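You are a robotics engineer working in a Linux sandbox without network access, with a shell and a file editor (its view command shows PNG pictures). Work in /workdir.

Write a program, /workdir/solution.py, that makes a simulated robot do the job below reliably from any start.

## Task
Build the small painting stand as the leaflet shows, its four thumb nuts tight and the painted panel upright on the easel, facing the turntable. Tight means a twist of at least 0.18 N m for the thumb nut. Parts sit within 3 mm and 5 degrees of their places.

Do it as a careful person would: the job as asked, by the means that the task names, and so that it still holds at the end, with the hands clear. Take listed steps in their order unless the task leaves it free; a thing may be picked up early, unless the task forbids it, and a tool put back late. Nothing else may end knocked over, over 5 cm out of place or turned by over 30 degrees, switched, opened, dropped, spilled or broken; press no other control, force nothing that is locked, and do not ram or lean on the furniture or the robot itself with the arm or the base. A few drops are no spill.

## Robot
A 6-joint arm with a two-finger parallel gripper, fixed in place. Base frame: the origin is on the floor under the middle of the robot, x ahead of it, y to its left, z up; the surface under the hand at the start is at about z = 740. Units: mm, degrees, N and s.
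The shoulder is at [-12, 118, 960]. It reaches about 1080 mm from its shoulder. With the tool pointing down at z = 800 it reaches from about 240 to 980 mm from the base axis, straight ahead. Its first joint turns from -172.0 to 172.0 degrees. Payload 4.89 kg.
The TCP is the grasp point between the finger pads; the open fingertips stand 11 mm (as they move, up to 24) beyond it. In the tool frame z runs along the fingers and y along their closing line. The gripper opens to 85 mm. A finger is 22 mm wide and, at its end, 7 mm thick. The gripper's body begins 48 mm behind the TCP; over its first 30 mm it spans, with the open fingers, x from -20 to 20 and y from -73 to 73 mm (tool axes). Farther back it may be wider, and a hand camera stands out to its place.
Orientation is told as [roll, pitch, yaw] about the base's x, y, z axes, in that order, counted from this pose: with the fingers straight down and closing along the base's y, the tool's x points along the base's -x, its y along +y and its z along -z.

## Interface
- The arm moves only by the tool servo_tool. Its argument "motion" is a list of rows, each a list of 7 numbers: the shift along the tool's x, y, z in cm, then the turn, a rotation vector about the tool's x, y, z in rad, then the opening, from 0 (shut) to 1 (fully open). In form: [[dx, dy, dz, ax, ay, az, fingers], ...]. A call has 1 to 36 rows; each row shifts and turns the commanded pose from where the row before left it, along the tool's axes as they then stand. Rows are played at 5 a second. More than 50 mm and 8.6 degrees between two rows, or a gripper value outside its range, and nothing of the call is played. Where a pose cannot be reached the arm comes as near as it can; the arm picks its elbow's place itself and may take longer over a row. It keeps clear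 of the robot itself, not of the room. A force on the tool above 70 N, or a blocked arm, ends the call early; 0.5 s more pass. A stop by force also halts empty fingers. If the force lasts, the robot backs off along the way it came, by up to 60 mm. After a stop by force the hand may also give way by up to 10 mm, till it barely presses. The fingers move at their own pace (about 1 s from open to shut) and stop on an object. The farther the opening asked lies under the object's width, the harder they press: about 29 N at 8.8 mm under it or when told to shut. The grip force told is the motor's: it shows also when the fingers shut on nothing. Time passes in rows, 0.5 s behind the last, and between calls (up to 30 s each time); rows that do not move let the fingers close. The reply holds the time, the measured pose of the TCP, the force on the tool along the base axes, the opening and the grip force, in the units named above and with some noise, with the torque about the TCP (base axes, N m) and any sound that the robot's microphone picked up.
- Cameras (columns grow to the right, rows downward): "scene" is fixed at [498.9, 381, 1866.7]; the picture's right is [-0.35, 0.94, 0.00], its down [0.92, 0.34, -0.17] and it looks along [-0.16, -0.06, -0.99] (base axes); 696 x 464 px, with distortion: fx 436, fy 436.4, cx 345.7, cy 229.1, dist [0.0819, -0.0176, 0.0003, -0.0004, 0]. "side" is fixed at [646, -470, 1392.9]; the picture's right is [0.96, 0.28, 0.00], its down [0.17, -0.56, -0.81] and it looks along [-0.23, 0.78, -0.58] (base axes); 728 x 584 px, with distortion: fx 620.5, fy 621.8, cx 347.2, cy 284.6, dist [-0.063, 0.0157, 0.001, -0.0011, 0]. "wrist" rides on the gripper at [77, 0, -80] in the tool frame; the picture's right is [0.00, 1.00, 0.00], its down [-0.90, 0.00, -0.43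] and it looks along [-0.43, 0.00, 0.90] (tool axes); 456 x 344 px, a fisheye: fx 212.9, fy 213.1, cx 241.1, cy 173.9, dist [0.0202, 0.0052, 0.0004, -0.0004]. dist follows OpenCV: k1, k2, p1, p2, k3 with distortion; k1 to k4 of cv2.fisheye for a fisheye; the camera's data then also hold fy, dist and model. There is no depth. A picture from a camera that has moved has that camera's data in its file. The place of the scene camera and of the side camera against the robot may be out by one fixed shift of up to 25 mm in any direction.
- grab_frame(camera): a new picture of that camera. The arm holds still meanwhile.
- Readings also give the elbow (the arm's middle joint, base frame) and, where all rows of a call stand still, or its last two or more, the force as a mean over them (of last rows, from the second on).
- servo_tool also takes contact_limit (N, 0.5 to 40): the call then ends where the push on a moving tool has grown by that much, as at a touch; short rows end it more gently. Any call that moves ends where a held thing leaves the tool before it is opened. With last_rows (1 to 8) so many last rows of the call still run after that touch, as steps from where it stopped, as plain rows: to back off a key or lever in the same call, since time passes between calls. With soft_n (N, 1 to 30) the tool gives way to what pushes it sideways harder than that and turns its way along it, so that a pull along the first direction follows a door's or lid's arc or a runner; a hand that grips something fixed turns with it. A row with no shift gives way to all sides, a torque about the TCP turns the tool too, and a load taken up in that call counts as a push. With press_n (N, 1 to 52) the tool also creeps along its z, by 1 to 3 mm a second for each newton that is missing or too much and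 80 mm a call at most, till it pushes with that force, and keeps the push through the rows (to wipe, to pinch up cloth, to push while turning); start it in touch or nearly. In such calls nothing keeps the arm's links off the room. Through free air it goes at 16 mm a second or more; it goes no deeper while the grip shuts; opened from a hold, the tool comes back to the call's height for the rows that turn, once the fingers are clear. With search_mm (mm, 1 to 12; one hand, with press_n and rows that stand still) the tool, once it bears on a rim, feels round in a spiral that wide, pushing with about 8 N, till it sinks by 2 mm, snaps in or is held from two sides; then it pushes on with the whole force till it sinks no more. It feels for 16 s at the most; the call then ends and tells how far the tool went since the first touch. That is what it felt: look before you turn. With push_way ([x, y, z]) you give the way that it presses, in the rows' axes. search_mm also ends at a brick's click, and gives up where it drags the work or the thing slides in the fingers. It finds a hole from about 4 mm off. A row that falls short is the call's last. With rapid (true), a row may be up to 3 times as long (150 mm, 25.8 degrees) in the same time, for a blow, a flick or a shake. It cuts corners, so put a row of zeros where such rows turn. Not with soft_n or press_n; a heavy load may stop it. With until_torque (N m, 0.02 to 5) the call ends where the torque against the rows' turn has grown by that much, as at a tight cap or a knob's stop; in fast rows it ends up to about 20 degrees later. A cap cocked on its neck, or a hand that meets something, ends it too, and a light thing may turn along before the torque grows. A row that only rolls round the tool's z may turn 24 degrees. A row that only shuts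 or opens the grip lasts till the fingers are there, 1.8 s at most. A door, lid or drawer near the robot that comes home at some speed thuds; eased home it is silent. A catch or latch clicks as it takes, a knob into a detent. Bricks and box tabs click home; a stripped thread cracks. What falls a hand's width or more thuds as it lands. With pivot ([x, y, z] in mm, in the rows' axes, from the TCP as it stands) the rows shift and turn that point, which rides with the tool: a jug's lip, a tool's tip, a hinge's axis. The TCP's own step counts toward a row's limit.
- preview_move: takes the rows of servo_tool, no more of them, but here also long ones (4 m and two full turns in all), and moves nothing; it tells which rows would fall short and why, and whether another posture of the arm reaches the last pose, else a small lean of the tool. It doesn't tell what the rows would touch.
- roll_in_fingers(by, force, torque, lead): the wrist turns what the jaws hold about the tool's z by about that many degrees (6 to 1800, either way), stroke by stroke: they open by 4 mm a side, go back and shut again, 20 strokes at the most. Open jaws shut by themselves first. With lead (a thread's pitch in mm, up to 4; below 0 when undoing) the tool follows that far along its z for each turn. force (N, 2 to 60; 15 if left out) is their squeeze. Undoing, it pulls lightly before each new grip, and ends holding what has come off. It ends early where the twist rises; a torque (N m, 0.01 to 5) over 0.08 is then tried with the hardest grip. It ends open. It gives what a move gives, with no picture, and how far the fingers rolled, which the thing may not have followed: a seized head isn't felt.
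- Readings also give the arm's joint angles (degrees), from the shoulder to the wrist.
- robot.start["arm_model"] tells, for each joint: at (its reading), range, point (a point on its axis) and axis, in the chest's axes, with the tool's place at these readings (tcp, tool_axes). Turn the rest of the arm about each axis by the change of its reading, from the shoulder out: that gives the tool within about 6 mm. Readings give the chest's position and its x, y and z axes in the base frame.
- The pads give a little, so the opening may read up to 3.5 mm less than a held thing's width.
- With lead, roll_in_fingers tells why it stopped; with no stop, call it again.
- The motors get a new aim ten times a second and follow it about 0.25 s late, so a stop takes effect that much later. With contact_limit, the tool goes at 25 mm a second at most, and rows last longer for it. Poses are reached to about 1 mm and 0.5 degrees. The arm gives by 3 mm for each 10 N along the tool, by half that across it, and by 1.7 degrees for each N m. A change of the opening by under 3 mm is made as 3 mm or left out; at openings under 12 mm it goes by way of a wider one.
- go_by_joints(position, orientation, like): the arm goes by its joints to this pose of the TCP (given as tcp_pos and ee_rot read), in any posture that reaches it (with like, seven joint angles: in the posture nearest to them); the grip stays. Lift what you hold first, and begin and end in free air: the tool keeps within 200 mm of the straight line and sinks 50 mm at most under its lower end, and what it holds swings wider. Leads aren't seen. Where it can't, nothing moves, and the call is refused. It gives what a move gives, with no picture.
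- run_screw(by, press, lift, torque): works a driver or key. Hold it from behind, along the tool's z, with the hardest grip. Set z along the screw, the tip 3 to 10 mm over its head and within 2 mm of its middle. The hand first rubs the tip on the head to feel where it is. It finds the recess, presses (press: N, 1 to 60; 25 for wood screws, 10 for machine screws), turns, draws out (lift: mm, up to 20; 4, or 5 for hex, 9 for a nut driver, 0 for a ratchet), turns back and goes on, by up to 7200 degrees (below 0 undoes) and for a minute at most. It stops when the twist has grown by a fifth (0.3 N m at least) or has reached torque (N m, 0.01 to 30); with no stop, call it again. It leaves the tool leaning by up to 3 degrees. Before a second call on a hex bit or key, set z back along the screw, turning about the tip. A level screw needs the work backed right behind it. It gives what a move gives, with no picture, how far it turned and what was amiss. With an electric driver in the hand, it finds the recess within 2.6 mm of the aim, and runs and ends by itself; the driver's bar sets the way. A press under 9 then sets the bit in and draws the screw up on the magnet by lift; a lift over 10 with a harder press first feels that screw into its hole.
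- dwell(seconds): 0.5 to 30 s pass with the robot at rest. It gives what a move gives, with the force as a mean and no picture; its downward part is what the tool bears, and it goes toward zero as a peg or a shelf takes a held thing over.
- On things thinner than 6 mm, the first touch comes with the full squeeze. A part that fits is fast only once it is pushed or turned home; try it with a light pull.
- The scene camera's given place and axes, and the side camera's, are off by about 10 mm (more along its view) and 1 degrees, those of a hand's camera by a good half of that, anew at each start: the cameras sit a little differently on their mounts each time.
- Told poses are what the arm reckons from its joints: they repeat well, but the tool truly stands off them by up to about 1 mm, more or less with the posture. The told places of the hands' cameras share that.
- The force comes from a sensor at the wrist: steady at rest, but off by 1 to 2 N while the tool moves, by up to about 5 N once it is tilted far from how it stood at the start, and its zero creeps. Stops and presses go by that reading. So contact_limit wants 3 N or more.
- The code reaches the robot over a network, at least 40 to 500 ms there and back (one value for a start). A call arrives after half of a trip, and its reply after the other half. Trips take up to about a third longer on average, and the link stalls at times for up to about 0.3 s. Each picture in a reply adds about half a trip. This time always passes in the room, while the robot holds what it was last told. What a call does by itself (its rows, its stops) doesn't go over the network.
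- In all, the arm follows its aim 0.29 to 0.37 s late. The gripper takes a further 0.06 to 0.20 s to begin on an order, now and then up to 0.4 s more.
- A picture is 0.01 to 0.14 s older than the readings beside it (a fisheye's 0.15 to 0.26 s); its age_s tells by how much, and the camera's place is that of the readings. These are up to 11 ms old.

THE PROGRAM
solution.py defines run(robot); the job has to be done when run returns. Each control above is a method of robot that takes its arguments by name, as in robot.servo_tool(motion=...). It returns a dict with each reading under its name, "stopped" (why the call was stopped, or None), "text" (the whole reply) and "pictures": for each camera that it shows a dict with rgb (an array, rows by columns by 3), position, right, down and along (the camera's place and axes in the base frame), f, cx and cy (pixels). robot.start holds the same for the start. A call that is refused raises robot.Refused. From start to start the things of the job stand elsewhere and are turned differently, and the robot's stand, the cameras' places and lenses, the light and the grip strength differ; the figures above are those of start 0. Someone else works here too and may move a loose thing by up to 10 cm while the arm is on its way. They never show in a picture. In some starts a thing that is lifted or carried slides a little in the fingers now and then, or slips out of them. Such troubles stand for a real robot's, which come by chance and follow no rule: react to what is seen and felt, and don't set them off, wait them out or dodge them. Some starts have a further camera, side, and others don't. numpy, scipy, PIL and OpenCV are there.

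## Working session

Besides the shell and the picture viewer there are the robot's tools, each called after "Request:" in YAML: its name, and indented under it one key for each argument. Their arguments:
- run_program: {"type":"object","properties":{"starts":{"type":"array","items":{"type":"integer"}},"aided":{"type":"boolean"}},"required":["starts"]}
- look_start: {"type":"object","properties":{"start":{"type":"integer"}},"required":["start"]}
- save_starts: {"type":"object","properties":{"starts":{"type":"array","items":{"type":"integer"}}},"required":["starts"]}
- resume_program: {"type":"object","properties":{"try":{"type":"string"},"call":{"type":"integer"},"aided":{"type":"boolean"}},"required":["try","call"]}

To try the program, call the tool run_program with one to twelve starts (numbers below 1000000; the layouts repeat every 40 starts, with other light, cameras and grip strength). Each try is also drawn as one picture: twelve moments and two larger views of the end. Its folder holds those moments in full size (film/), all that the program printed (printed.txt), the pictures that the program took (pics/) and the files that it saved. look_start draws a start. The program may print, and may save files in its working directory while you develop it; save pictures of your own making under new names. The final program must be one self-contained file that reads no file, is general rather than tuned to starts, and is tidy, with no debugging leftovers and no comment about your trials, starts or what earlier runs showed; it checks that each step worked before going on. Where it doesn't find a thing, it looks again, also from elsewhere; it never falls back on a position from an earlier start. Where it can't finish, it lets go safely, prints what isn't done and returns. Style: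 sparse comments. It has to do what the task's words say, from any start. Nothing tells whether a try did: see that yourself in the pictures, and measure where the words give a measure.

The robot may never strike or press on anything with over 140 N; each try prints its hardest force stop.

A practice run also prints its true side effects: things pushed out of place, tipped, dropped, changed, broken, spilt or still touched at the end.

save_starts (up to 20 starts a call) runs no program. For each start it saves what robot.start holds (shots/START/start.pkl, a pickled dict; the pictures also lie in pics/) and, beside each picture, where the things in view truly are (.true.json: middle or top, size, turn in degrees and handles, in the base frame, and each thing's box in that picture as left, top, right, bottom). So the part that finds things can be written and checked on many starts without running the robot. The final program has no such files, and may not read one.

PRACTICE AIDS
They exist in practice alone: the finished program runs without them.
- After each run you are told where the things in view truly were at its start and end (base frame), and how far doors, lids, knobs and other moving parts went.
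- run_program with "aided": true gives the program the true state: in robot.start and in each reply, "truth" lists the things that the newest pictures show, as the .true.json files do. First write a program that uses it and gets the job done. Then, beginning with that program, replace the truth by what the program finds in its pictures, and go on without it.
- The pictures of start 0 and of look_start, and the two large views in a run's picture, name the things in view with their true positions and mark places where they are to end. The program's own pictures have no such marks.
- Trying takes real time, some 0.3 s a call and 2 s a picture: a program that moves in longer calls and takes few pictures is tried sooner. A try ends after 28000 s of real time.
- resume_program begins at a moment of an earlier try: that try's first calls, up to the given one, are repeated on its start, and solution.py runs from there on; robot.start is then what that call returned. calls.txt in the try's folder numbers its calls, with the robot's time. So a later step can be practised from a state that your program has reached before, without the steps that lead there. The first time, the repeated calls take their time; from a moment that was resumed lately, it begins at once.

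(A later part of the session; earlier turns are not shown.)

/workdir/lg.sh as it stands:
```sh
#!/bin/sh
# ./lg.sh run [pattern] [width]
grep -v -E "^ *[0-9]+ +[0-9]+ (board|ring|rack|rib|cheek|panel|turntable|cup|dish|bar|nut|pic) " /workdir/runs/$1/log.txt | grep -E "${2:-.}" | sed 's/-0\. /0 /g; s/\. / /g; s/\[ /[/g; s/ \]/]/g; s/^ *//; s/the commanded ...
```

Request:
run_program:
  starts: [53,55,56,57,60,64,65,66,68,69,70,101]

```text
start 53: the program ran to its end; ended at 1671 s after 673 calls; force stops 0; side effects: none; picture: runs/028_start53/film.png
truly, at the start (base frame, mm): steel base plate middle [344.0, 406.0, 772.0], turned -49.0 degrees; truss rib middle [462.0, 206.0, 768.0], turned -46.0 degrees; truss rib middle [490.0, 177.0, 768.0], turned -46.0 degrees; deck plate middle [218.0, 559.0, 758.0], turned -44.0 degrees; ring arm middle [674.0, 93.0, 757.0], turned -43.0 degrees; easel cheek middle [522.0, 152.0, 812.0], turned -46.0 degrees; easel cheek middle [549.0, 123.0, 812.0], turned -46.0 degrees; cross bar middle [587.0, 242.0, 762.0], turned -46.0 degrees; cross bar middle [474.0, 311.0, 751.0], turned -152.0 degrees; small turntable middle [98.0, 458.0, 750.0], turned 113.0 degrees; rinse cup middle [401.0, 641.0, 766.0], turned -173.0 degrees; palette dish middle [-59.0, 545.0, 752.0], turned 83.0 degrees; painted panel middle [649.0, 301.0, 834.0], turned -46.0 degrees; thumb nut middle [40.0, 705.0, 748.0], turned -155.0 degrees; thumb nut middle [45.0, 512.0, 748.0], turned -109.0 degrees; thumb nut middle [50.0, 633.0, 760.0], turned -50.0 degrees
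truly, at the end (base frame, mm): steel base plate middle [344.0, 406.0, 772.0], turned -49.0 degrees; truss rib middle [389.0, 353.0, 761.0], turned -49.0 degrees; truss rib middle [297.0, 459.0, 761.0], turned -49.0 degrees; deck plate middle [344.0, 406.0, 781.0], turned -49.0 degrees; ring arm middle [410.0, 331.0, 787.0], turned -49.0 degrees; easel cheek middle [422.0, 411.0, 839.0], turned -49.0 degrees; easel cheek middle [359.0, 483.0, 839.0], turned -49.0 degrees; cross bar middle [399.0, 454.0, 896.0], turned 131.0 degrees; cross bar middle [412.0, 466.0, 824.0], turned -49.0 degrees; small turntable middle [301.0, 367.0, 787.0], turned 94.0 degrees; rinse cup middle [390.0, 293.0, 790.0], turned 169.0 degrees; palette dish middle [446.0, 350.0, 794.0], turned 89.0 degrees; painted panel middle [385.0, 442.0, 882.0], turned -49.0 degrees; thumb nut middle [365.0, 518.0, 793.0], turned 111.0 degrees; thumb nut middle [322.0, 294.0, 798.0], turned 173.0 degrees; thumb nut middle [457.0, 413.0, 798.0], turned -125.0 degrees
The painting stand is built.

start 55: the program ran to its end; ended at 1613 s after 737 calls; force stops 0; side effects: none; picture: runs/028_start55/film.png
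truly, at the start (base frame, mm): steel base plate middle [595.0, 41.0, 772.0], turned -163.0 degrees; truss rib middle [385.0, -133.0, 768.0], turned -90.0 degrees; truss rib middle [386.0, -173.0, 768.0], turned -90.0 degrees; deck plate middle [496.0, 298.0, 758.0], turned -88.0 degrees; ring arm middle [504.0, -346.0, 757.0], turned -86.0 degrees; easel cheek middle [392.0, -213.0, 812.0], turned -90.0 degrees; easel cheek middle [392.0, -253.0, 812.0], turned -90.0 degrees; cross bar middle [380.0, -71.0, 751.0], turned 31.0 degrees; cross bar middle [658.0, -276.0, 751.0], turned 102.0 degrees; small turntable middle [457.0, 461.0, 754.0], turned -94.0 degrees; rinse cup middle [626.0, 450.0, 778.0], turned -97.0 degrees; palette dish middle [699.0, 277.0, 749.0], turned -120.0 degrees; painted panel middle [586.0, -192.0, 834.0], turned -90.0 degrees; thumb nut middle [356.0, 171.0, 748.0], turned -139.0 degrees; thumb nut middle [644.0, 359.0, 748.0], turned 105.0 degrees; thumb nut middle [286.0, 479.0, 753.0], turned 93.0 degrees
truly, at the end (base frame, mm): steel base plate middle [594.0, 42.0, 772.0], turned -164.0 degrees; truss rib middle [527.0, 22.0, 761.0], turned -164.0 degrees; truss rib middle [661.0, 62.0, 761.0], turned 16.0 degrees; deck plate middle [594.0, 42.0, 781.0], turned -164.0 degrees; ring arm middle [497.0, 13.0, 787.0], turned -164.0 degrees; easel cheek middle [566.0, -31.0, 839.0], turned -164.0 degrees; easel cheek middle [658.0, -4.0, 839.0], turned -164.0 degrees; cross bar middle [620.0, -45.0, 824.0], turned 16.0 degrees; cross bar middle [615.0, -28.0, 896.0], turned -164.0 degrees; small turntable middle [577.0, 98.0, 787.0], turned -122.0 degrees; rinse cup middle [471.0, 48.0, 790.0], turned -126.0 degrees; palette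 dish middle [500.0, -27.0, 794.0], turned -104.0 degrees; painted panel middle [609.0, -10.0, 882.0], turned -164.0 degrees; thumb nut middle [552.0, -64.0, 798.0], turned 149.0 degrees; thumb nut middle [635.0, 148.0, 793.0], turned 75.0 degrees; thumb nut middle [501.0, 108.0, 798.0], turned 122.0 degrees
The painting stand is built.

start 56: the program ran to its end; ended at 1563 s after 689 calls; force stops 0; side effects: none; picture: runs/028_start56/film.png
truly, at the start (base frame, mm): steel base plate middle [396.0, 411.0, 772.0], turned 117.0 degrees; truss rib middle [483.0, 231.0, 768.0], turned -45.0 degrees; truss rib middle [511.0, 203.0, 768.0], turned -45.0 degrees; deck plate middle [260.0, 595.0, 758.0], turned -45.0 degrees; ring arm middle [745.0, 173.0, 757.0], turned -47.0 degrees; easel cheek middle [544.0, 179.0, 812.0], turned -45.0 degrees; easel cheek middle [572.0, 151.0, 812.0], turned -45.0 degrees; cross bar middle [578.0, 378.0, 751.0], turned -139.0 degrees; cross bar middle [601.0, 516.0, 751.0], turned -68.0 degrees; small turntable middle [129.0, 501.0, 750.0], turned -62.0 degrees; rinse cup middle [419.0, 709.0, 766.0], turned -179.0 degrees; palette dish middle [293.0, 791.0, 752.0], turned -2.0 degrees; painted panel middle [667.0, 331.0, 834.0], turned -45.0 degrees; thumb nut middle [81.0, 595.0, 760.0], turned -18.0 degrees; thumb nut middle [119.0, 774.0, 748.0], turned 11.0 degrees; thumb nut middle [192.0, 804.0, 760.0], turned 178.0 degrees
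truly, at the end (base frame, mm): steel base plate middle [395.0, 410.0, 772.0], turned 117.0 degrees; truss rib middle [363.0, 473.0, 761.0], turned -63.0 degrees; truss rib middle [427.0, 348.0, 761.0], turned -63.0 degrees; deck plate middle [395.0, 410.0, 781.0], turned 117.0 degrees; ring arm middle [349.0, 500.0, 787.0], turned 117.0 degrees; easel cheek middle [317.0, 425.0, 839.0], turned 117.0 degrees; easel cheek middle [361.0, 339.0, 839.0], turned 117.0 degrees; cross bar middle [329.0, 377.0, 896.0], turned -63.0 degrees; cross bar middle [313.0, 369.0, 824.0], turned -63.0 degrees; small turntable middle [446.0, 436.0, 787.0], turned -95.0 degrees; rinse cup middle [378.0, 532.0, 790.0], turned 177.0 degrees; palette dish middle [308.0, 490.0, 794.0], turned 3.0 degrees; painted panel middle [346.0, 385.0, 882.0], turned 117.0 degrees; thumb nut middle [283.0, 432.0, 798.0], turned -65.0 degrees; thumb nut middle [507.0, 389.0, 793.0], turned -157.0 degrees; thumb nut middle [444.0, 514.0, 798.0], turned 116.0 degrees
The painting stand is built.

start 57: the program ran to its end; ended at 3214 s after 1358 calls; force stops 0; side effects: none; picture: runs/028_start57/film.png
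truly, at the start (base frame, mm): steel base plate middle [621.0, -6.0, 772.0], turned -90.0 degrees; truss rib middle [431.0, -184.0, 768.0], turned -87.0 degrees; truss rib middle [433.0, -224.0, 768.0], turned -87.0 degrees; deck plate middle [492.0, 194.0, 758.0], turned -91.0 degrees; ring arm middle [588.0, -413.0, 757.0], turned -93.0 degrees; easel cheek middle [441.0, -263.0, 812.0], turned -87.0 degrees; easel cheek middle [444.0, -303.0, 812.0], turned -87.0 degrees; cross bar middle [729.0, -267.0, 751.0], turned -100.0 degrees; cross bar middle [432.0, -83.0, 751.0], turned -54.0 degrees; small turntable middle [523.0, 397.0, 754.0], turned -90.0 degrees; rinse cup middle [717.0, 223.0, 766.0], turned -160.0 degrees; palette dish middle [742.0, 445.0, 749.0], turned -82.0 degrees; painted panel middle [635.0, -233.0, 834.0], turned -87.0 degrees; thumb nut middle [660.0, 433.0, 760.0], turned 43.0 degrees; thumb nut middle [352.0, 341.0, 748.0], turned -63.0 degrees; thumb nut middle [350.0, 109.0, 748.0], turned 97.0 degrees
truly, at the end (base frame, mm): steel base plate middle [620.0, -6.0, 772.0], turned -90.0 degrees; truss rib middle [621.0, -76.0, 761.0], turned -90.0 degrees; truss rib middle [621.0, 64.0, 761.0], turned -90.0 degrees; deck plate middle [621.0, -6.0, 781.0], turned -90.0 degrees; ring arm middle [621.0, -107.0, 787.0], turned -90.0 degrees; easel cheek middle [683.0, -54.0, 839.0], turned -90.0 degrees; easel cheek middle [683.0, 42.0, 839.0], turned -89.0 degrees; cross bar middle [712.0, -5.0, 824.0], turned -90.0 degrees; cross bar middle [694.0, -5.0, 896.0], turned -90.0 degrees; small turntable middle [426.0, -459.0, 750.0], turned -105.0 degrees; rinse cup middle [580.0, -123.0, 790.0], turned 170.0 degrees; palette dish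 middle [661.0, -115.0, 794.0], turned -96.0 degrees; painted panel middle [634.0, -233.0, 834.0], turned -87.0 degrees; thumb nut middle [710.0, 64.0, 793.0], turned -3.0 degrees; thumb nut middle [711.0, -76.0, 798.0], turned -142.0 degrees; thumb nut middle [531.0, -77.0, 798.0], turned 30.0 degrees
Stopped, as no grip suits it. Not done: fitting 1 x turntable, fitting 1 x panel.

start 60: the program ran to its end; ended at 1787 s after 723 calls; force stops 0; side effects: none; picture: runs/028_start60/film.png
truly, at the start (base frame, mm): steel base plate middle [448.0, 405.0, 772.0], turned 36.0 degrees; truss rib middle [538.0, 210.0, 768.0], turned -40.0 degrees; truss rib middle [569.0, 184.0, 768.0], turned -40.0 degrees; deck plate middle [321.0, 608.0, 758.0], turned -45.0 degrees; ring arm middle [773.0, 124.0, 757.0], turned -50.0 degrees; easel cheek middle [604.0, 163.0, 812.0], turned -40.0 degrees; easel cheek middle [635.0, 138.0, 812.0], turned -40.0 degrees; cross bar middle [805.0, 320.0, 751.0], turned -40.0 degrees; cross bar middle [706.0, 472.0, 751.0], turned -66.0 degrees; small turntable middle [179.0, 674.0, 754.0], turned -45.0 degrees; rinse cup middle [590.0, 598.0, 766.0], turned 44.0 degrees; palette dish middle [245.0, 406.0, 749.0], turned 135.0 degrees; painted panel middle [713.0, 326.0, 834.0], turned -40.0 degrees; thumb nut middle [243.0, 724.0, 760.0], turned -70.0 degrees; thumb nut middle [140.0, 503.0, 748.0], turned -177.0 degrees; thumb nut middle [192.0, 537.0, 748.0], turned -88.0 degrees
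truly, at the end (base frame, mm): steel base plate middle [448.0, 404.0, 772.0], turned 36.0 degrees; truss rib middle [505.0, 445.0, 761.0], turned 36.0 degrees; truss rib middle [391.0, 363.0, 761.0], turned -144.0 degrees; deck plate middle [448.0, 405.0, 781.0], turned 36.0 degrees; ring arm middle [530.0, 463.0, 787.0], turned 36.0 degrees; easel cheek middle [451.0, 483.0, 839.0], turned 36.0 degrees; easel cheek middle [373.0, 427.0, 839.0], turned 36.0 degrees; cross bar middle [406.0, 464.0, 896.0], turned 36.0 degrees; cross bar middle [395.0, 478.0, 824.0], turned -144.0 degrees; small turntable middle [481.0, 358.0, 787.0], turned -84.0 degrees; rinse cup middle [565.0, 439.0, 790.0], turned 34.0 degrees; palette dish middle [514.0, 501.0, 794.0], turned 126.0 degrees; painted panel middle [415.0, 448.0, 882.0], turned 36.0 degrees; thumb nut middle [557.0, 372.0, 798.0], turned -139.0 degrees; thumb nut middle [444.0, 290.0, 793.0], turned 142.0 degrees; thumb nut middle [452.0, 518.0, 798.0], turned -145.0 degrees
The painting stand is built.

start 64: the program ran to its end; ended at 1762 s after 673 calls; force stops 0; side effects: none; picture: runs/028_start64/film.png
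truly, at the start (base frame, mm): steel base plate middle [435.0, 416.0, 772.0], turned -46.0 degrees; truss rib middle [512.0, 177.0, 768.0], turned -46.0 degrees; truss rib middle [539.0, 148.0, 768.0], turned -46.0 degrees; deck plate middle [303.0, 563.0, 758.0], turned -49.0 degrees; ring arm middle [728.0, 78.0, 757.0], turned -43.0 degrees; easel cheek middle [571.0, 124.0, 812.0], turned -46.0 degrees; easel cheek middle [599.0, 95.0, 812.0], turned -46.0 degrees; cross bar middle [636.0, 213.0, 762.0], turned -46.0 degrees; cross bar middle [620.0, 359.0, 751.0], turned 79.0 degrees; small turntable middle [160.0, 651.0, 754.0], turned -45.0 degrees; rinse cup middle [368.0, 745.0, 766.0], turned -101.0 degrees; palette dish middle [434.0, 687.0, 749.0], turned 97.0 degrees; painted panel middle [698.0, 272.0, 834.0], turned -46.0 degrees; thumb nut middle [87.0, 598.0, 760.0], turned 79.0 degrees; thumb nut middle [266.0, 366.0, 748.0], turned 32.0 degrees; thumb nut middle [192.0, 771.0, 748.0], turned -67.0 degrees
truly, at the end (base frame, mm): steel base plate middle [435.0, 415.0, 772.0], turned -46.0 degrees; truss rib middle [484.0, 366.0, 761.0], turned -46.0 degrees; truss rib middle [386.0, 466.0, 761.0], turned -46.0 degrees; deck plate middle [435.0, 416.0, 781.0], turned -46.0 degrees; ring arm middle [506.0, 343.0, 787.0], turned -46.0 degrees; easel cheek middle [513.0, 424.0, 839.0], turned -46.0 degrees; easel cheek middle [446.0, 493.0, 839.0], turned -46.0 degrees; cross bar middle [501.0, 478.0, 824.0], turned -46.0 degrees; cross bar middle [487.0, 466.0, 896.0], turned -46.0 degrees; small turntable middle [394.0, 375.0, 787.0], turned -77.0 degrees; rinse cup middle [487.0, 305.0, 790.0], turned -132.0 degrees; palette dish middle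 [541.0, 365.0, 794.0], turned 96.0 degrees; painted panel middle [474.0, 454.0, 882.0], turned -46.0 degrees; thumb nut middle [419.0, 303.0, 798.0], turned -5.0 degrees; thumb nut middle [322.0, 403.0, 793.0], turned -1.0 degrees; thumb nut middle [451.0, 528.0, 793.0], turned -174.0 degrees
The painting stand is built.

start 65: the program ran to its end; ended at 1653 s after 694 calls; force stops 0; side effects: none; picture: runs/028_start65/film.png
truly, at the start (base frame, mm): steel base plate middle [458.0, 381.0, 772.0], turned -47.0 degrees; truss rib middle [521.0, 122.0, 768.0], turned -45.0 degrees; truss rib middle [549.0, 94.0, 768.0], turned -45.0 degrees; deck plate middle [294.0, 500.0, 758.0], turned -46.0 degrees; ring arm middle [732.0, 41.0, 757.0], turned -46.0 degrees; easel cheek middle [581.0, 70.0, 812.0], turned -45.0 degrees; easel cheek middle [610.0, 41.0, 812.0], turned -45.0 degrees; cross bar middle [347.0, 159.0, 751.0], turned -23.0 degrees; cross bar middle [610.0, 286.0, 751.0], turned 28.0 degrees; small turntable middle [160.0, 580.0, 754.0], turned -45.0 degrees; rinse cup middle [350.0, 718.0, 766.0], turned -145.0 degrees; palette dish middle [209.0, 629.0, 762.0], turned -45.0 degrees; painted panel middle [705.0, 221.0, 834.0], turned -45.0 degrees; thumb nut middle [30.0, 462.0, 753.0], turned 139.0 degrees; thumb nut middle [134.0, 402.0, 748.0], turned -48.0 degrees; thumb nut middle [110.0, 625.0, 748.0], turned 25.0 degrees
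truly, at the end (base frame, mm): steel base plate middle [458.0, 382.0, 772.0], turned -46.0 degrees; truss rib middle [506.0, 331.0, 761.0], turned -47.0 degrees; truss rib middle [409.0, 432.0, 761.0], turned -47.0 degrees; deck plate middle [458.0, 382.0, 781.0], turned -46.0 degrees; ring arm middle [528.0, 309.0, 787.0], turned -47.0 degrees; easel cheek middle [536.0, 390.0, 839.0], turned -46.0 degrees; easel cheek middle [470.0, 460.0, 839.0], turned -46.0 degrees; cross bar middle [523.0, 445.0, 824.0], turned -46.0 degrees; cross bar middle [511.0, 433.0, 896.0], turned -46.0 degrees; small turntable middle [415.0, 342.0, 787.0], turned -77.0 degrees; rinse cup middle [509.0, 270.0, 790.0], turned -176.0 degrees; palette dish middle [563.0, 330.0, 794.0], turned -62.0 degrees; painted panel middle [497.0, 421.0, 882.0], turned -46.0 degrees; thumb nut middle [475.0, 494.0, 793.0], turned 159.0 degrees; thumb nut middle [441.0, 269.0, 798.0], turned -129.0 degrees; thumb nut middle [344.0, 370.0, 793.0], turned -87.0 degrees
The painting stand is built.

start 66: the program ran to its end; ended at 1532 s after 704 calls; force stops 0; side effects: none; picture: runs/028_start66/film.png
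truly, at the start (base frame, mm): steel base plate middle [588.0, 432.0, 772.0], turned -102.0 degrees; truss rib middle [634.0, 234.0, 768.0], turned -47.0 degrees; truss rib middle [662.0, 205.0, 768.0], turned -47.0 degrees; deck plate middle [402.0, 595.0, 758.0], turned -45.0 degrees; ring arm middle [841.0, 123.0, 757.0], turned -50.0 degrees; easel cheek middle [693.0, 180.0, 812.0], turned -47.0 degrees; easel cheek middle [721.0, 151.0, 812.0], turned -47.0 degrees; cross bar middle [759.0, 269.0, 762.0], turned -47.0 degrees; cross bar middle [807.0, 469.0, 751.0], turned 148.0 degrees; small turntable middle [372.0, 376.0, 750.0], turned -57.0 degrees; rinse cup middle [479.0, 738.0, 766.0], turned -117.0 degrees; palette dish middle [316.0, 723.0, 761.0], turned 122.0 degrees; painted panel middle [822.0, 327.0, 834.0], turned -47.0 degrees; thumb nut middle [276.0, 645.0, 760.0], turned 165.0 degrees; thumb nut middle [268.0, 482.0, 748.0], turned 73.0 degrees; thumb nut middle [192.0, 627.0, 760.0], turned 101.0 degrees
truly, at the end (base frame, mm): steel base plate middle [588.0, 432.0, 772.0], turned -102.0 degrees; truss rib middle [574.0, 363.0, 761.0], turned -102.0 degrees; truss rib middle [602.0, 501.0, 761.0], turned -102.0 degrees; deck plate middle [588.0, 432.0, 781.0], turned -102.0 degrees; ring arm middle [567.0, 333.0, 787.0], turned -102.0 degrees; easel cheek middle [639.0, 372.0, 839.0], turned -102.0 degrees; easel cheek middle [659.0, 466.0, 839.0], turned -102.0 degrees; cross bar middle [677.0, 413.0, 824.0], turned 78.0 degrees; cross bar middle [659.0, 417.0, 896.0], turned -102.0 degrees; small turntable middle [531.0, 444.0, 787.0], turned -68.0 degrees; rinse cup middle [525.0, 326.0, 790.0], turned -143.0 degrees; palette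 dish middle [604.0, 316.0, 794.0], turned 65.0 degrees; painted panel middle [642.0, 420.0, 882.0], turned -102.0 degrees; thumb nut middle [662.0, 345.0, 798.0], turned 108.0 degrees; thumb nut middle [690.0, 482.0, 793.0], turned 29.0 degrees; thumb nut middle [485.0, 382.0, 798.0], turned 27.0 degrees
The painting stand is built.

start 68: the program ran to its end; ended at 1526 s after 679 calls; force stops 0; side effects: none; picture: runs/028_start68/film.png
truly, at the start (base frame, mm): steel base plate middle [368.0, 419.0, 772.0], turned -43.0 degrees; truss rib middle [417.0, 209.0, 768.0], turned -50.0 degrees; truss rib middle [442.0, 178.0, 768.0], turned -50.0 degrees; deck plate middle [240.0, 567.0, 758.0], turned -48.0 degrees; ring arm middle [685.0, 108.0, 757.0], turned -46.0 degrees; easel cheek middle [473.0, 151.0, 812.0], turned -50.0 degrees; easel cheek middle [498.0, 120.0, 812.0], turned -50.0 degrees; cross bar middle [594.0, 126.0, 751.0], turned -135.0 degrees; cross bar middle [551.0, 443.0, 751.0], turned -40.0 degrees; small turntable middle [156.0, 427.0, 750.0], turned 53.0 degrees; rinse cup middle [390.0, 642.0, 766.0], turned 119.0 degrees; palette dish middle [333.0, 706.0, 749.0], turned -135.0 degrees; painted panel middle [610.0, 291.0, 834.0], turned -50.0 degrees; thumb nut middle [187.0, 715.0, 760.0], turned -114.0 degrees; thumb nut middle [88.0, 658.0, 760.0], turned -90.0 degrees; thumb nut middle [293.0, 750.0, 748.0], turned 79.0 degrees
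truly, at the end (base frame, mm): steel base plate middle [368.0, 419.0, 772.0], turned -43.0 degrees; truss rib middle [419.0, 372.0, 761.0], turned -43.0 degrees; truss rib middle [316.0, 467.0, 761.0], turned -43.0 degrees; deck plate middle [368.0, 419.0, 781.0], turned -43.0 degrees; ring arm middle [441.0, 351.0, 787.0], turned -43.0 degrees; easel cheek middle [446.0, 432.0, 839.0], turned -43.0 degrees; easel cheek middle [375.0, 498.0, 839.0], turned -43.0 degrees; cross bar middle [430.0, 487.0, 824.0], turned -43.0 degrees; cross bar middle [418.0, 473.0, 896.0], turned 137.0 degrees; small turntable middle [328.0, 376.0, 787.0], turned 25.0 degrees; rinse cup middle [425.0, 310.0, 790.0], turned 88.0 degrees; palette dish middle [475.0, 374.0, 794.0], turned -133.0 degrees; painted panel middle [405.0, 460.0, 882.0], turned -43.0 degrees; thumb nut middle [358.0, 305.0, 798.0], turned -171.0 degrees; thumb nut middle [480.0, 437.0, 798.0], turned -150.0 degrees; thumb nut middle [378.0, 533.0, 793.0], turned 66.0 degrees
The painting stand is built.

start 69: the program ran to its end; ended at 1566 s after 682 calls; force stops 0; side effects: none; picture: runs/028_start69/film.png
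truly, at the start (base frame, mm): steel base plate middle [392.0, 368.0, 772.0], turned -38.0 degrees; truss rib middle [453.0, 122.0, 768.0], turned -45.0 degrees; truss rib middle [481.0, 94.0, 768.0], turned -45.0 degrees; deck plate middle [225.0, 489.0, 758.0], turned -45.0 degrees; ring arm middle [653.0, 12.0, 757.0], turned -36.0 degrees; easel cheek middle [514.0, 70.0, 812.0], turned -45.0 degrees; easel cheek middle [542.0, 42.0, 812.0], turned -45.0 degrees; cross bar middle [552.0, 299.0, 751.0], turned 47.0 degrees; cross bar middle [694.0, 256.0, 751.0], turned -50.0 degrees; small turntable middle [89.0, 580.0, 754.0], turned -45.0 degrees; rinse cup middle [19.0, 554.0, 778.0], turned -137.0 degrees; palette dish middle [180.0, 634.0, 761.0], turned 160.0 degrees; painted panel middle [636.0, 222.0, 834.0], turned -45.0 degrees; thumb nut middle [178.0, 315.0, 748.0], turned -180.0 degrees; thumb nut middle [49.0, 627.0, 748.0], turned -137.0 degrees; thumb nut middle [37.0, 477.0, 760.0], turned 91.0 degrees
truly, at the end (base frame, mm): steel base plate middle [391.0, 368.0, 772.0], turned -38.0 degrees; truss rib middle [446.0, 325.0, 761.0], turned -38.0 degrees; truss rib middle [336.0, 411.0, 761.0], turned 142.0 degrees; deck plate middle [391.0, 369.0, 781.0], turned -38.0 degrees; ring arm middle [471.0, 307.0, 787.0], turned -38.0 degrees; easel cheek middle [467.0, 388.0, 839.0], turned -38.0 degrees; easel cheek middle [391.0, 447.0, 839.0], turned -38.0 degrees; cross bar middle [436.0, 426.0, 896.0], turned -38.0 degrees; cross bar middle [447.0, 441.0, 824.0], turned -38.0 degrees; small turntable middle [355.0, 323.0, 787.0], turned -82.0 degrees; rinse cup middle [457.0, 266.0, 790.0], turned 169.0 degrees; palette dish middle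 [503.0, 333.0, 794.0], turned 142.0 degrees; painted panel middle [425.0, 412.0, 882.0], turned -38.0 degrees; thumb nut middle [502.0, 397.0, 798.0], turned 123.0 degrees; thumb nut middle [281.0, 340.0, 793.0], turned 109.0 degrees; thumb nut middle [391.0, 482.0, 793.0], turned 36.0 degrees
The painting stand is built.

start 70: the program ran to its end; ended at 2524 s after 975 calls; force stops 0; side effects: none; picture: runs/028_start70/film.png
truly, at the start (base frame, mm): steel base plate middle [416.0, 341.0, 772.0], turned 135.0 degrees; truss rib middle [454.0, 156.0, 768.0], turned -50.0 degrees; truss rib middle [480.0, 126.0, 768.0], turned -50.0 degrees; deck plate middle [250.0, 503.0, 758.0], turned -43.0 degrees; ring arm middle [600.0, -34.0, 757.0], turned -44.0 degrees; easel cheek middle [510.0, 99.0, 812.0], turned -50.0 degrees; easel cheek middle [536.0, 69.0, 812.0], turned -50.0 degrees; cross bar middle [580.0, 185.0, 762.0], turned -50.0 degrees; cross bar middle [577.0, 395.0, 751.0], turned -41.0 degrees; small turntable middle [75.0, 585.0, 754.0], turned -48.0 degrees; rinse cup middle [281.0, 703.0, 766.0], turned -92.0 degrees; palette dish middle [191.0, 650.0, 761.0], turned 148.0 degrees; painted panel middle [646.0, 241.0, 834.0], turned -50.0 degrees; thumb nut middle [181.0, 725.0, 760.0], turned -146.0 degrees; thumb nut middle [213.0, 306.0, 748.0], turned 131.0 degrees; thumb nut middle [376.0, 602.0, 748.0], turned 163.0 degrees
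truly, at the end (base frame, mm): steel base plate middle [416.0, 340.0, 772.0], turned 135.0 degrees; truss rib middle [367.0, 390.0, 761.0], turned -45.0 degrees; truss rib middle [465.0, 290.0, 761.0], turned -45.0 degrees; deck plate middle [416.0, 339.0, 781.0], turned 135.0 degrees; ring arm middle [344.0, 411.0, 787.0], turned 135.0 degrees; easel cheek middle [338.0, 330.0, 839.0], turned 135.0 degrees; easel cheek middle [406.0, 261.0, 839.0], turned 135.0 degrees; cross bar middle [351.0, 275.0, 824.0], turned -45.0 degrees; cross bar middle [364.0, 288.0, 896.0], turned -45.0 degrees; small turntable middle [457.0, 380.0, 787.0], turned -93.0 degrees; rinse cup middle [363.0, 450.0, 790.0], turned -121.0 degrees; palette dish middle [310.0, 389.0, 794.0], turned 132.0 degrees; painted panel middle [377.0, 300.0, 882.0], turned 135.0 degrees; thumb nut middle [529.0, 354.0, 793.0], turned 144.0 degrees; thumb nut middle [402.0, 227.0, 793.0], turned 87.0 degrees; thumb nut middle [303.0, 326.0, 798.0], turned 99.0 degrees
The painting stand is built.

start 101: the program ran to its end; ended at 1454 s after 605 calls; force stops 4, the hardest at 74 N; side effects: none; picture: runs/028_start101/film.png
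truly, at the start (base frame, mm): steel base plate middle [506.0, 508.0, 772.0], turned 69.0 degrees; truss rib middle [513.0, 261.0, 768.0], turned -44.0 degrees; truss rib middle [542.0, 233.0, 768.0], turned -44.0 degrees; deck plate middle [296.0, 631.0, 758.0], turned -45.0 degrees; ring arm middle [781.0, 196.0, 757.0], turned -43.0 degrees; easel cheek middle [575.0, 210.0, 812.0], turned -44.0 degrees; easel cheek middle [604.0, 182.0, 812.0], turned -44.0 degrees; cross bar middle [707.0, 397.0, 751.0], turned -44.0 degrees; cross bar middle [663.0, 331.0, 762.0], turned -44.0 degrees; small turntable middle [141.0, 707.0, 754.0], turned -50.0 degrees; rinse cup middle [274.0, 870.0, 766.0], turned 75.0 degrees; palette dish middle [362.0, 837.0, 749.0], turned 42.0 degrees; painted panel middle [695.0, 364.0, 834.0], turned -44.0 degrees; thumb nut middle [92.0, 623.0, 760.0], turned -26.0 degrees; thumb nut middle [60.0, 563.0, 748.0], turned -176.0 degrees; thumb nut middle [183.0, 767.0, 760.0], turned 92.0 degrees
truly, at the end (base frame, mm): steel base plate middle [506.0, 508.0, 772.0], turned 69.0 degrees; truss rib middle [531.0, 573.0, 761.0], turned -111.0 degrees; truss rib middle [481.0, 442.0, 761.0], turned -111.0 degrees; deck plate middle [506.0, 508.0, 781.0], turned 69.0 degrees; ring arm middle [542.0, 602.0, 787.0], turned 69.0 degrees; easel cheek middle [431.0, 485.0, 839.0], turned 69.0 degrees; easel cheek middle [465.0, 575.0, 839.0], turned 69.0 degrees; cross bar middle [710.0, 399.0, 743.0], turned -44.0 degrees; cross bar middle [421.0, 540.0, 824.0], turned 69.0 degrees; small turntable middle [141.0, 707.0, 754.0], turned -50.0 degrees; rinse cup middle [274.0, 870.0, 766.0], turned 75.0 degrees; palette dish middle [362.0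, 837.0, 749.0], turned 42.0 degrees; painted panel middle [703.0, 373.0, 834.0], turned -44.0 degrees; thumb nut middle [615.0, 541.0, 798.0], turned -93.0 degrees; thumb nut middle [565.0, 410.0, 793.0], turned 119.0 degrees; thumb nut middle [447.0, 605.0, 798.0], turned 40.0 degrees
Stopped, as the hand met something on its way. Not done: fitting 1 x bar, fitting 1 x cup, fitting 1 x dish, fitting 1 x turntable, fitting 1 x panel.
```

```bash
cd /workdir; ./lg.sh 028_start101 "" 240 | tail -22; echo; ./lg.sh 028_start57 "STEP|TROUBLE|drag|turntable|SOUND" 220 | tail -70
```

```text
543  1165 stand deck <[505.7 507.5 784.4 0 0 69.1] d[0.1 -0.2 -0.4 0 0 0.1] e0.97 c0.81 s0.89 n303>
544  1167 entry False 23.50 [-1.1 0.4 23.5 -0.1 0 -0.1] [-0.1 1.8 -1]
545  1171 down True -1.00 [-0.7 0.2 -1 -0.1 -0.1 -0.1] [-0.3 1.4 0] [-0.2 0 0]
548  1174 stand deck <[505.7 507.5 784.1 0 0 69.2] d[0.2 -0.1 -0.7 0 0 0.1] e0.91 c0.77 s0.84 n330>
548  1174 check bar <[421.4 540.3 812.4 0.4 0.4 68.9] d[0.8 0.4 -0.4 -0.2 0.6 -0.2] e0.97 c0.86 s0.91 n130> [0.8 -0.1 -1 -0.1 -0.1 179.8]
548  1174 STEP 12 bar cpu 155.12
554  1190 inspect bar <[707.1 397.2 739.9 0 0 135.5] d[0.2 0.4 -0.1 0 0 0.1] e0.84 c0.61 s0.72 n272>
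554  1190 drag [671.6 432.1 786.3 150 0 45.5] [31.5 32.1 0]
558  1211 touch [671.7 431.8 784.6 150 0.1 45.6] [-0.4 1.7 0.2]
560  1215 TROUBLE Trouble('the arm fell short of its aim')
568  1228 inspect bar <[701.9 391.4 742.8 90 0 136.1] d[0.1 0.3 -0.2 0 0 -0.2] e0.88 c0.73 s0.79 n293>
568  1228 drag [717.8 408 770.2 150 0 -43.9] [-21.6 20.8 0]
570  1268 TROUBLE Trouble('the hand met something on its way')
578  1285 inspect bar <[702 391.4 742.9 90 0 136.1] d[0.1 0.3 -0.1 0 0 0] e0.89 c0.71 s0.78 n293>
578  1285 drag [718 408 770.3 150 0 -43.9] [-21.6 20.8 0]
580  1326 TROUBLE Trouble('the hand met something on its way')
588  1344 inspect bar <[701.9 391.4 742.8 90 0 136.1] d[0 0.3 -0.2 0 0 -0.1] e0.92 c0.73 s0.80 n291>
588  1344 drag [717.9 408 770.2 150 0 -43.9] [-21.6 20.8 0]
590  1385 TROUBLE Trouble('the hand met something on its way')
598  1402 inspect bar <[702.1 391.3 742.9 90 0 136] d[0.1 0.3 -0.2 0 0 0] e0.90 c0.72 s0.79 n291>
598  1402 drag [718.2 407.9 770.2 150 0 -44] [-21.6 20.8 0]
600  1443 TROUBLE Trouble('the hand met something on its way')

793  1815 inspect turntable <[427.9 -450.6 759.9 180 0 0.3] d[0 -0.1 0 0 0 0] e0.96 c0.42 s0.65 n234>
797  1825 inspect turntable <[428 -450.3 759.9 180 0 0.3] d[-0.1 -0.2 0 0 0 0] e0.92 c0.27 s0.56 n238>
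799  1834 inspect turntable <[427.8 -450.4 759.8 180 0 0.6] d[-0.2 0 -0.1 0 0 0] e0.90 c0.31 s0.56 n357>
821  1882 inspect turntable <[424.9 -458 759.9 180 0 0.3] d[0 -0.1 0 0 0 0] e0.97 c0.39 s0.64 n231>
825  1892 inspect turntable <[424.9 -458.1 759.9 180 0 0.3] d[-0.2 -0.1 -0.1 0 0 0] e0.93 c0.27 s0.56 n238>
827  1900 inspect turntable <[424.7 -458.2 759.8 -180 0 0.7] d[-0.1 0 -0.1 0 0 0] e0.91 c0.33 s0.58 n357>
849  1950 inspect turntable <[425.4 -456.3 759.9 180 0 0.2] d[0.1 0 -0.1 0 0 0] e0.95 c0.40 s0.63 n231>
853  1960 inspect turntable <[425.8 -456.8 759.8 180 0 0.2] d[-0.1 -0.2 -0.1 0 0 0] e0.89 c0.30 s0.56 n238>
855  1969 inspect turntable <[425.6 -456.7 759.8 -180 0 0.4] d[-0.1 0.1 -0.1 0 0 0] e0.87 c0.32 s0.56 n357>
877  2018 inspect turntable <[426.4 -452.6 759.9 180 0 0.4] d[0 0 -0.1 0 0 0] e0.97 c0.37 s0.63 n234>
881  2029 inspect turntable <[426.6 -452.7 759.9 180 0 0.3] d[-0.1 -0.2 -0.1 0 0 0] e0.89 c0.30 s0.56 n238>
883  2037 inspect turntable <[426.5 -452.6 759.8 -180 0 0.3] d[-0.1 0.1 -0.1 0 0 0] e0.88 c0.32 s0.56 n358>
905  2085 inspect turntable <[426.8 -453.8 759.9 180 0 0.1] d[0 0 0 0 0 0.] e0.97 c0.40 s0.64 n233>
909  2095 inspect turntable <[426.9 -453.8 759.9 180 0 0.2] d[-0.1 -0.3 -0.1 0 0 0] e0.91 c0.30 s0.56 n238>
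911  2103 inspect turntable <[426.8 -453.8 759.8 -180 0 0.5] d[-0.1 -0.2 -0.1 0 0 0] e0.89 c0.34 s0.58 n357>
911  2103 TROUBLE Trouble('no grip suits it')
917  2120 inspect turntable <[426.5 -454 759.9 -180 0 0.6] d[-0.1 0.1 0 0 0 0] e0.86 c0.38 s0.58 n238>
919  2129 inspect turntable <[426.7 -453.9 759.8 180 0 0.9] d[-0.1 -0.2 -0.1 0 0 0] e0.89 c0.34 s0.57 n357>
941  2181 inspect turntable <[426.2 -443.8 759.9 180 0 0.2] d[0 -0.1 0 0 0 0] e0.97 c0.40 s0.65 n238>
945  2191 inspect turntable <[426.6 -443.5 759.8 180 0 0] d[-0.1 -0.3 -0.1 0 0 0] e0.92 c0.28 s0.56 n238>
947  2200 inspect turntable <[426.3 -443.5 759.8 180 0 0.2] d[-0.3 -0.1 -0.1 0 0 0] e0.89 c0.29 s0.55 n357>
969  2249 inspect turntable <[425.3 -443.8 759.9 180 0 0.1] d[0 -0.1 0 0 0 0] e0.96 c0.39 s0.64 n238>
973  2259 inspect turntable <[425.3 -444.2 759.8 180 0 0.4] d[-0.2 -0.2 -0.1 0 0 0] e0.93 c0.28 s0.56 n238>
975  2268 inspect turntable <[425 -444.1 759.8 -180 0 0.5] d[-0.1 0.1 -0.1 0 0 0] e0.89 c0.29 s0.55 n357>
997  2315 inspect turntable <[424.5 -457 759.9 180 0 0.5] d[0.1 0 0 0 0 0] e0.95 c0.38 s0.62 n231>
1001  2325 inspect turntable <[424.6 -457 759.8 180 0 0] d[-0.2 -0.2 -0.1 0 0 0] e0.92 c0.31 s0.58 n238>
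1003  2333 inspect turntable <[424.3 -457 759.8 -180 0 -0.3] d[-0.3 0.1 -0.1 0 0 0] e0.91 c0.32 s0.58 n358>
1025  2380 inspect turntable <[425.6 -452.5 759.9 180 0 0.7] d[0 0 0 0 0 0.] e0.97 c0.39 s0.64 n234>
1029  2390 inspect turntable <[425.9 -452.6 759.8 180 0 0.4] d[-0.1 -0.3 -0.1 0 0 0] e0.93 c0.29 s0.57 n238>
1031  2399 inspect turntable <[425.5 -452.6 759.8 180 0 0.7] d[-0.3 0 -0.1 0 0 0] e0.91 c0.33 s0.58 n357>
1053  2446 inspect turntable <[428.6 -451.4 759.9 180 0 0.2] d[0.1 -0.1 0 0 0 0] e0.96 c0.40 s0.64 n236>
1057  2461 inspect turntable <[429 -451.2 759.9 180 0 0.3] d[0.3 -0.1 -0.1 0 0 0] e0.89 c0.25 s0.53 n238>
1059  2469 inspect turntable <[428.6 -451.2 759.8 180 0 0.3] d[0.2 0.1 -0.1 0 0 0] e0.90 c0.28 s0.55 n357>
1059  2469 TROUBLE Trouble('no grip suits it')
1065  2485 inspect turntable <[428.3 -451.6 759.8 -180 0 0.5] d[-0.1 0.2 -0.1 0 0 0] e0.84 c0.33 s0.55 n238>
1067  2493 inspect turntable <[428.4 -451.5 759.9 -180 0 0.1] d[-0.1 0.1 -0.1 0 0 0] e0.86 c0.31 s0.54 n357>
1089  2544 inspect turntable <[424.3 -442.3 759.9 180 0 0.3] d[0 -0.1 0 0 0 0] e0.96 c0.38 s0.63 n238>
1093  2554 inspect turntable <[424.3 -442.4 759.9 180 0 0.6] d[-0.1 -0.3 -0.1 0 0 0] e0.90 c0.30 s0.56 n238>
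1095  2562 inspect turntable <[424.1 -442.3 759.8 -180 0 0.8] d[-0.1 0 -0.1 0 0 0] e0.87 c0.31 s0.55 n357>
1117  2609 inspect turntable <[426.3 -448.2 759.9 180 0 0.1] d[0 0 0 0 0 0.] e0.96 c0.36 s0.62 n240>
1121  2624 inspect turntable <[426.5 -448.2 759.9 180 0 0.3] d[0.3 -0.1 -0.1 0 0 0] e0.91 c0.24 s0.53 n238>
1123  2633 inspect turntable <[426.3 -448.2 759.8 -180 0 0.4] d[0.2 0 -0.1 0 0 0] e0.91 c0.29 s0.56 n357>
1145  2683 inspect turntable <[428.7 -453.3 759.9 180 0 0] d[0 0 0 0 0 0.] e0.97 c0.41 s0.65 n233>
1149  2692 inspect turntable <[428.7 -453.3 759.8 180 0 0.3] d[-0.1 -0.3 -0.1 0 0 0] e0.93 c0.29 s0.57 n238>
1151  2700 inspect turntable <[428.5 -453.2 759.8 180 0 0.5] d[-0.1 -0.1 -0.1 0 0 0] e0.90 c0.33 s0.57 n357>
1173  2748 inspect turntable <[425.1 -456.3 759.9 180 0 0.4] d[0.1 0 0 0 0 0] e0.97 c0.39 s0.64 n232>
1177  2758 inspect turntable <[425.4 -456.5 759.9 180 0 0.1] d[-0.1 -0.3 -0.1 0 0 0] e0.92 c0.31 s0.57 n238>
1179  2766 inspect turntable <[425.2 -456.5 759.8 -180 0 0.1] d[-0.2 0.1 -0.1 0 0 0] e0.86 c0.33 s0.56 n357>
1201  2816 inspect turntable <[424.9 -447 759.9 -180 0 -0.2] d[0 -0.1 0 0 0 0] e0.95 c0.36 s0.61 n240>
1205  2824 inspect turntable <[424.6 -446.5 759.8 -180 0 -0.3] d[0.3 0.1 -0.1 0 0 0] e0.91 c0.24 s0.53 n238>
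1207  2836 inspect turntable <[425 -446.8 759.8 180 0 -0.2] d[0.2 -0.1 -0.1 0 0 0] e0.88 c0.23 s0.51 n357>
1207  2836 TROUBLE Trouble('no grip suits it')
1213  2855 inspect turntable <[425.3 -446.9 759.9 180 0 -0.2] d[0.2 -0.3 0 0 0 0] e0.88 c0.26 s0.53 n238>
1215  2862 inspect turntable <[425.1 -446.7 759.9 180 0 -0.2] d[0.1 -0.1 -0.1 0 0 0] e0.90 c0.23 s0.52 n357>
1237  2910 inspect turntable <[426 -449.4 759.9 180 0 0.2] d[0 0 0 0 0 0.] e0.97 c0.38 s0.63 n238>
1241  2919 inspect turntable <[426.3 -449.8 759.9 180 0 0.4] d[-0.2 -0.2 -0.1 0 0 0] e0.94 c0.29 s0.58 n238>
1243  2926 inspect turntable <[426.1 -449.9 759.8 -180 0 0.5] d[-0.1 0 -0.1 0 0 0] e0.90 c0.32 s0.57 n357>
1265  2973 inspect turntable <[426.5 -449.1 759.9 180 0 0.1] d[0 0 0 0 0 0.] e0.94 c0.42 s0.64 n242>
1269  2987 inspect turntable <[426.5 -449.1 759.9 180 0 -0.2] d[0.2 -0.1 0 0 0 0] e0.90 c0.28 s0.55 n238>
1271  2995 inspect turntable <[426.2 -449.1 759.9 -180 0 0.5] d[0.2 0.2 -0.1 0 0 0] e0.91 c0.32 s0.57 n357>
1293  3044 inspect turntable <[424.2 -454 759.9 180 0 0] d[0 0 -0.1 0 0 0] e0.96 c0.40 s0.64 n233>
1297  3054 inspect turntable <[424.1 -454.2 759.9 180 0 0.5] d[-0.2 -0.3 -0.1 0 0 0] e0.90 c0.29 s0.55 n238>
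1299  3062 inspect turntable <[423.9 -454.2 759.9 -180 0 0.6] d[-0.1 0 -0.1 0 0 0] e0.86 c0.31 s0.55 n357>
1321  3107 inspect turntable <[428.4 -451.1 759.9 180 0 -0.1] d[0 -0.1 0 0 0 0] e0.96 c0.41 s0.64 n234>
1325  3118 inspect turntable <[428.6 -451.4 759.8 180 0 0] d[-0.1 -0.3 -0.1 0 0 0] e0.89 c0.28 s0.55 n238>
1327  3127 inspect turntable <[428.3 -451.3 759.8 -180 0 0.3] d[-0.3 0.1 -0.1 0 0 0] e0.90 c0.30 s0.56 n357>
1349  3180 inspect turntable <[426.5 -457.5 759.9 180 0 0.6] d[0 -0.1 0 0 0 0] e0.96 c0.41 s0.65 n231>
1353  3190 inspect turntable <[426.6 -457.8 759.9 180 0 -0.3] d[-0.2 -0.1 -0.1 0 0 0] e0.85 c0.29 s0.53 n238>
1355  3200 inspect turntable <[426.4 -457.7 759.8 -180 0 0.8] d[0 -0.1 -0.1 0 0 0] e0.83 c0.32 s0.53 n357>
1355  3200 TROUBLE Trouble('no grip suits it')
```

```bash
cd /workdir && for k in 53 55 56 60 64 65 66 68 69 70; do echo "== $k"; ./lg.sh 028_start$k "TROUBLE|drag|aside|pinch|candidate" 160; done
```

```text
== 53
108   264 aside bar
== 55
== 56
== 60
189   447 TROUBLE Trouble('the grip missed it')
706  1740 TROUBLE Trouble('it does not sit in its place')
== 64
== 65
== 66
523  1118 TROUBLE Slipped('it slipped out of the fingers')
== 68
== 69
597  1363 TROUBLE Trouble('it is no longer where it was')
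== 70
164   366 TROUBLE Trouble('the grip missed it')
556  1292 TROUBLE Slipped('it slipped out of the fingers')
678  1691 TROUBLE Trouble('it does not go in')
782  2060 TROUBLE Trouble('it does not go in')
```

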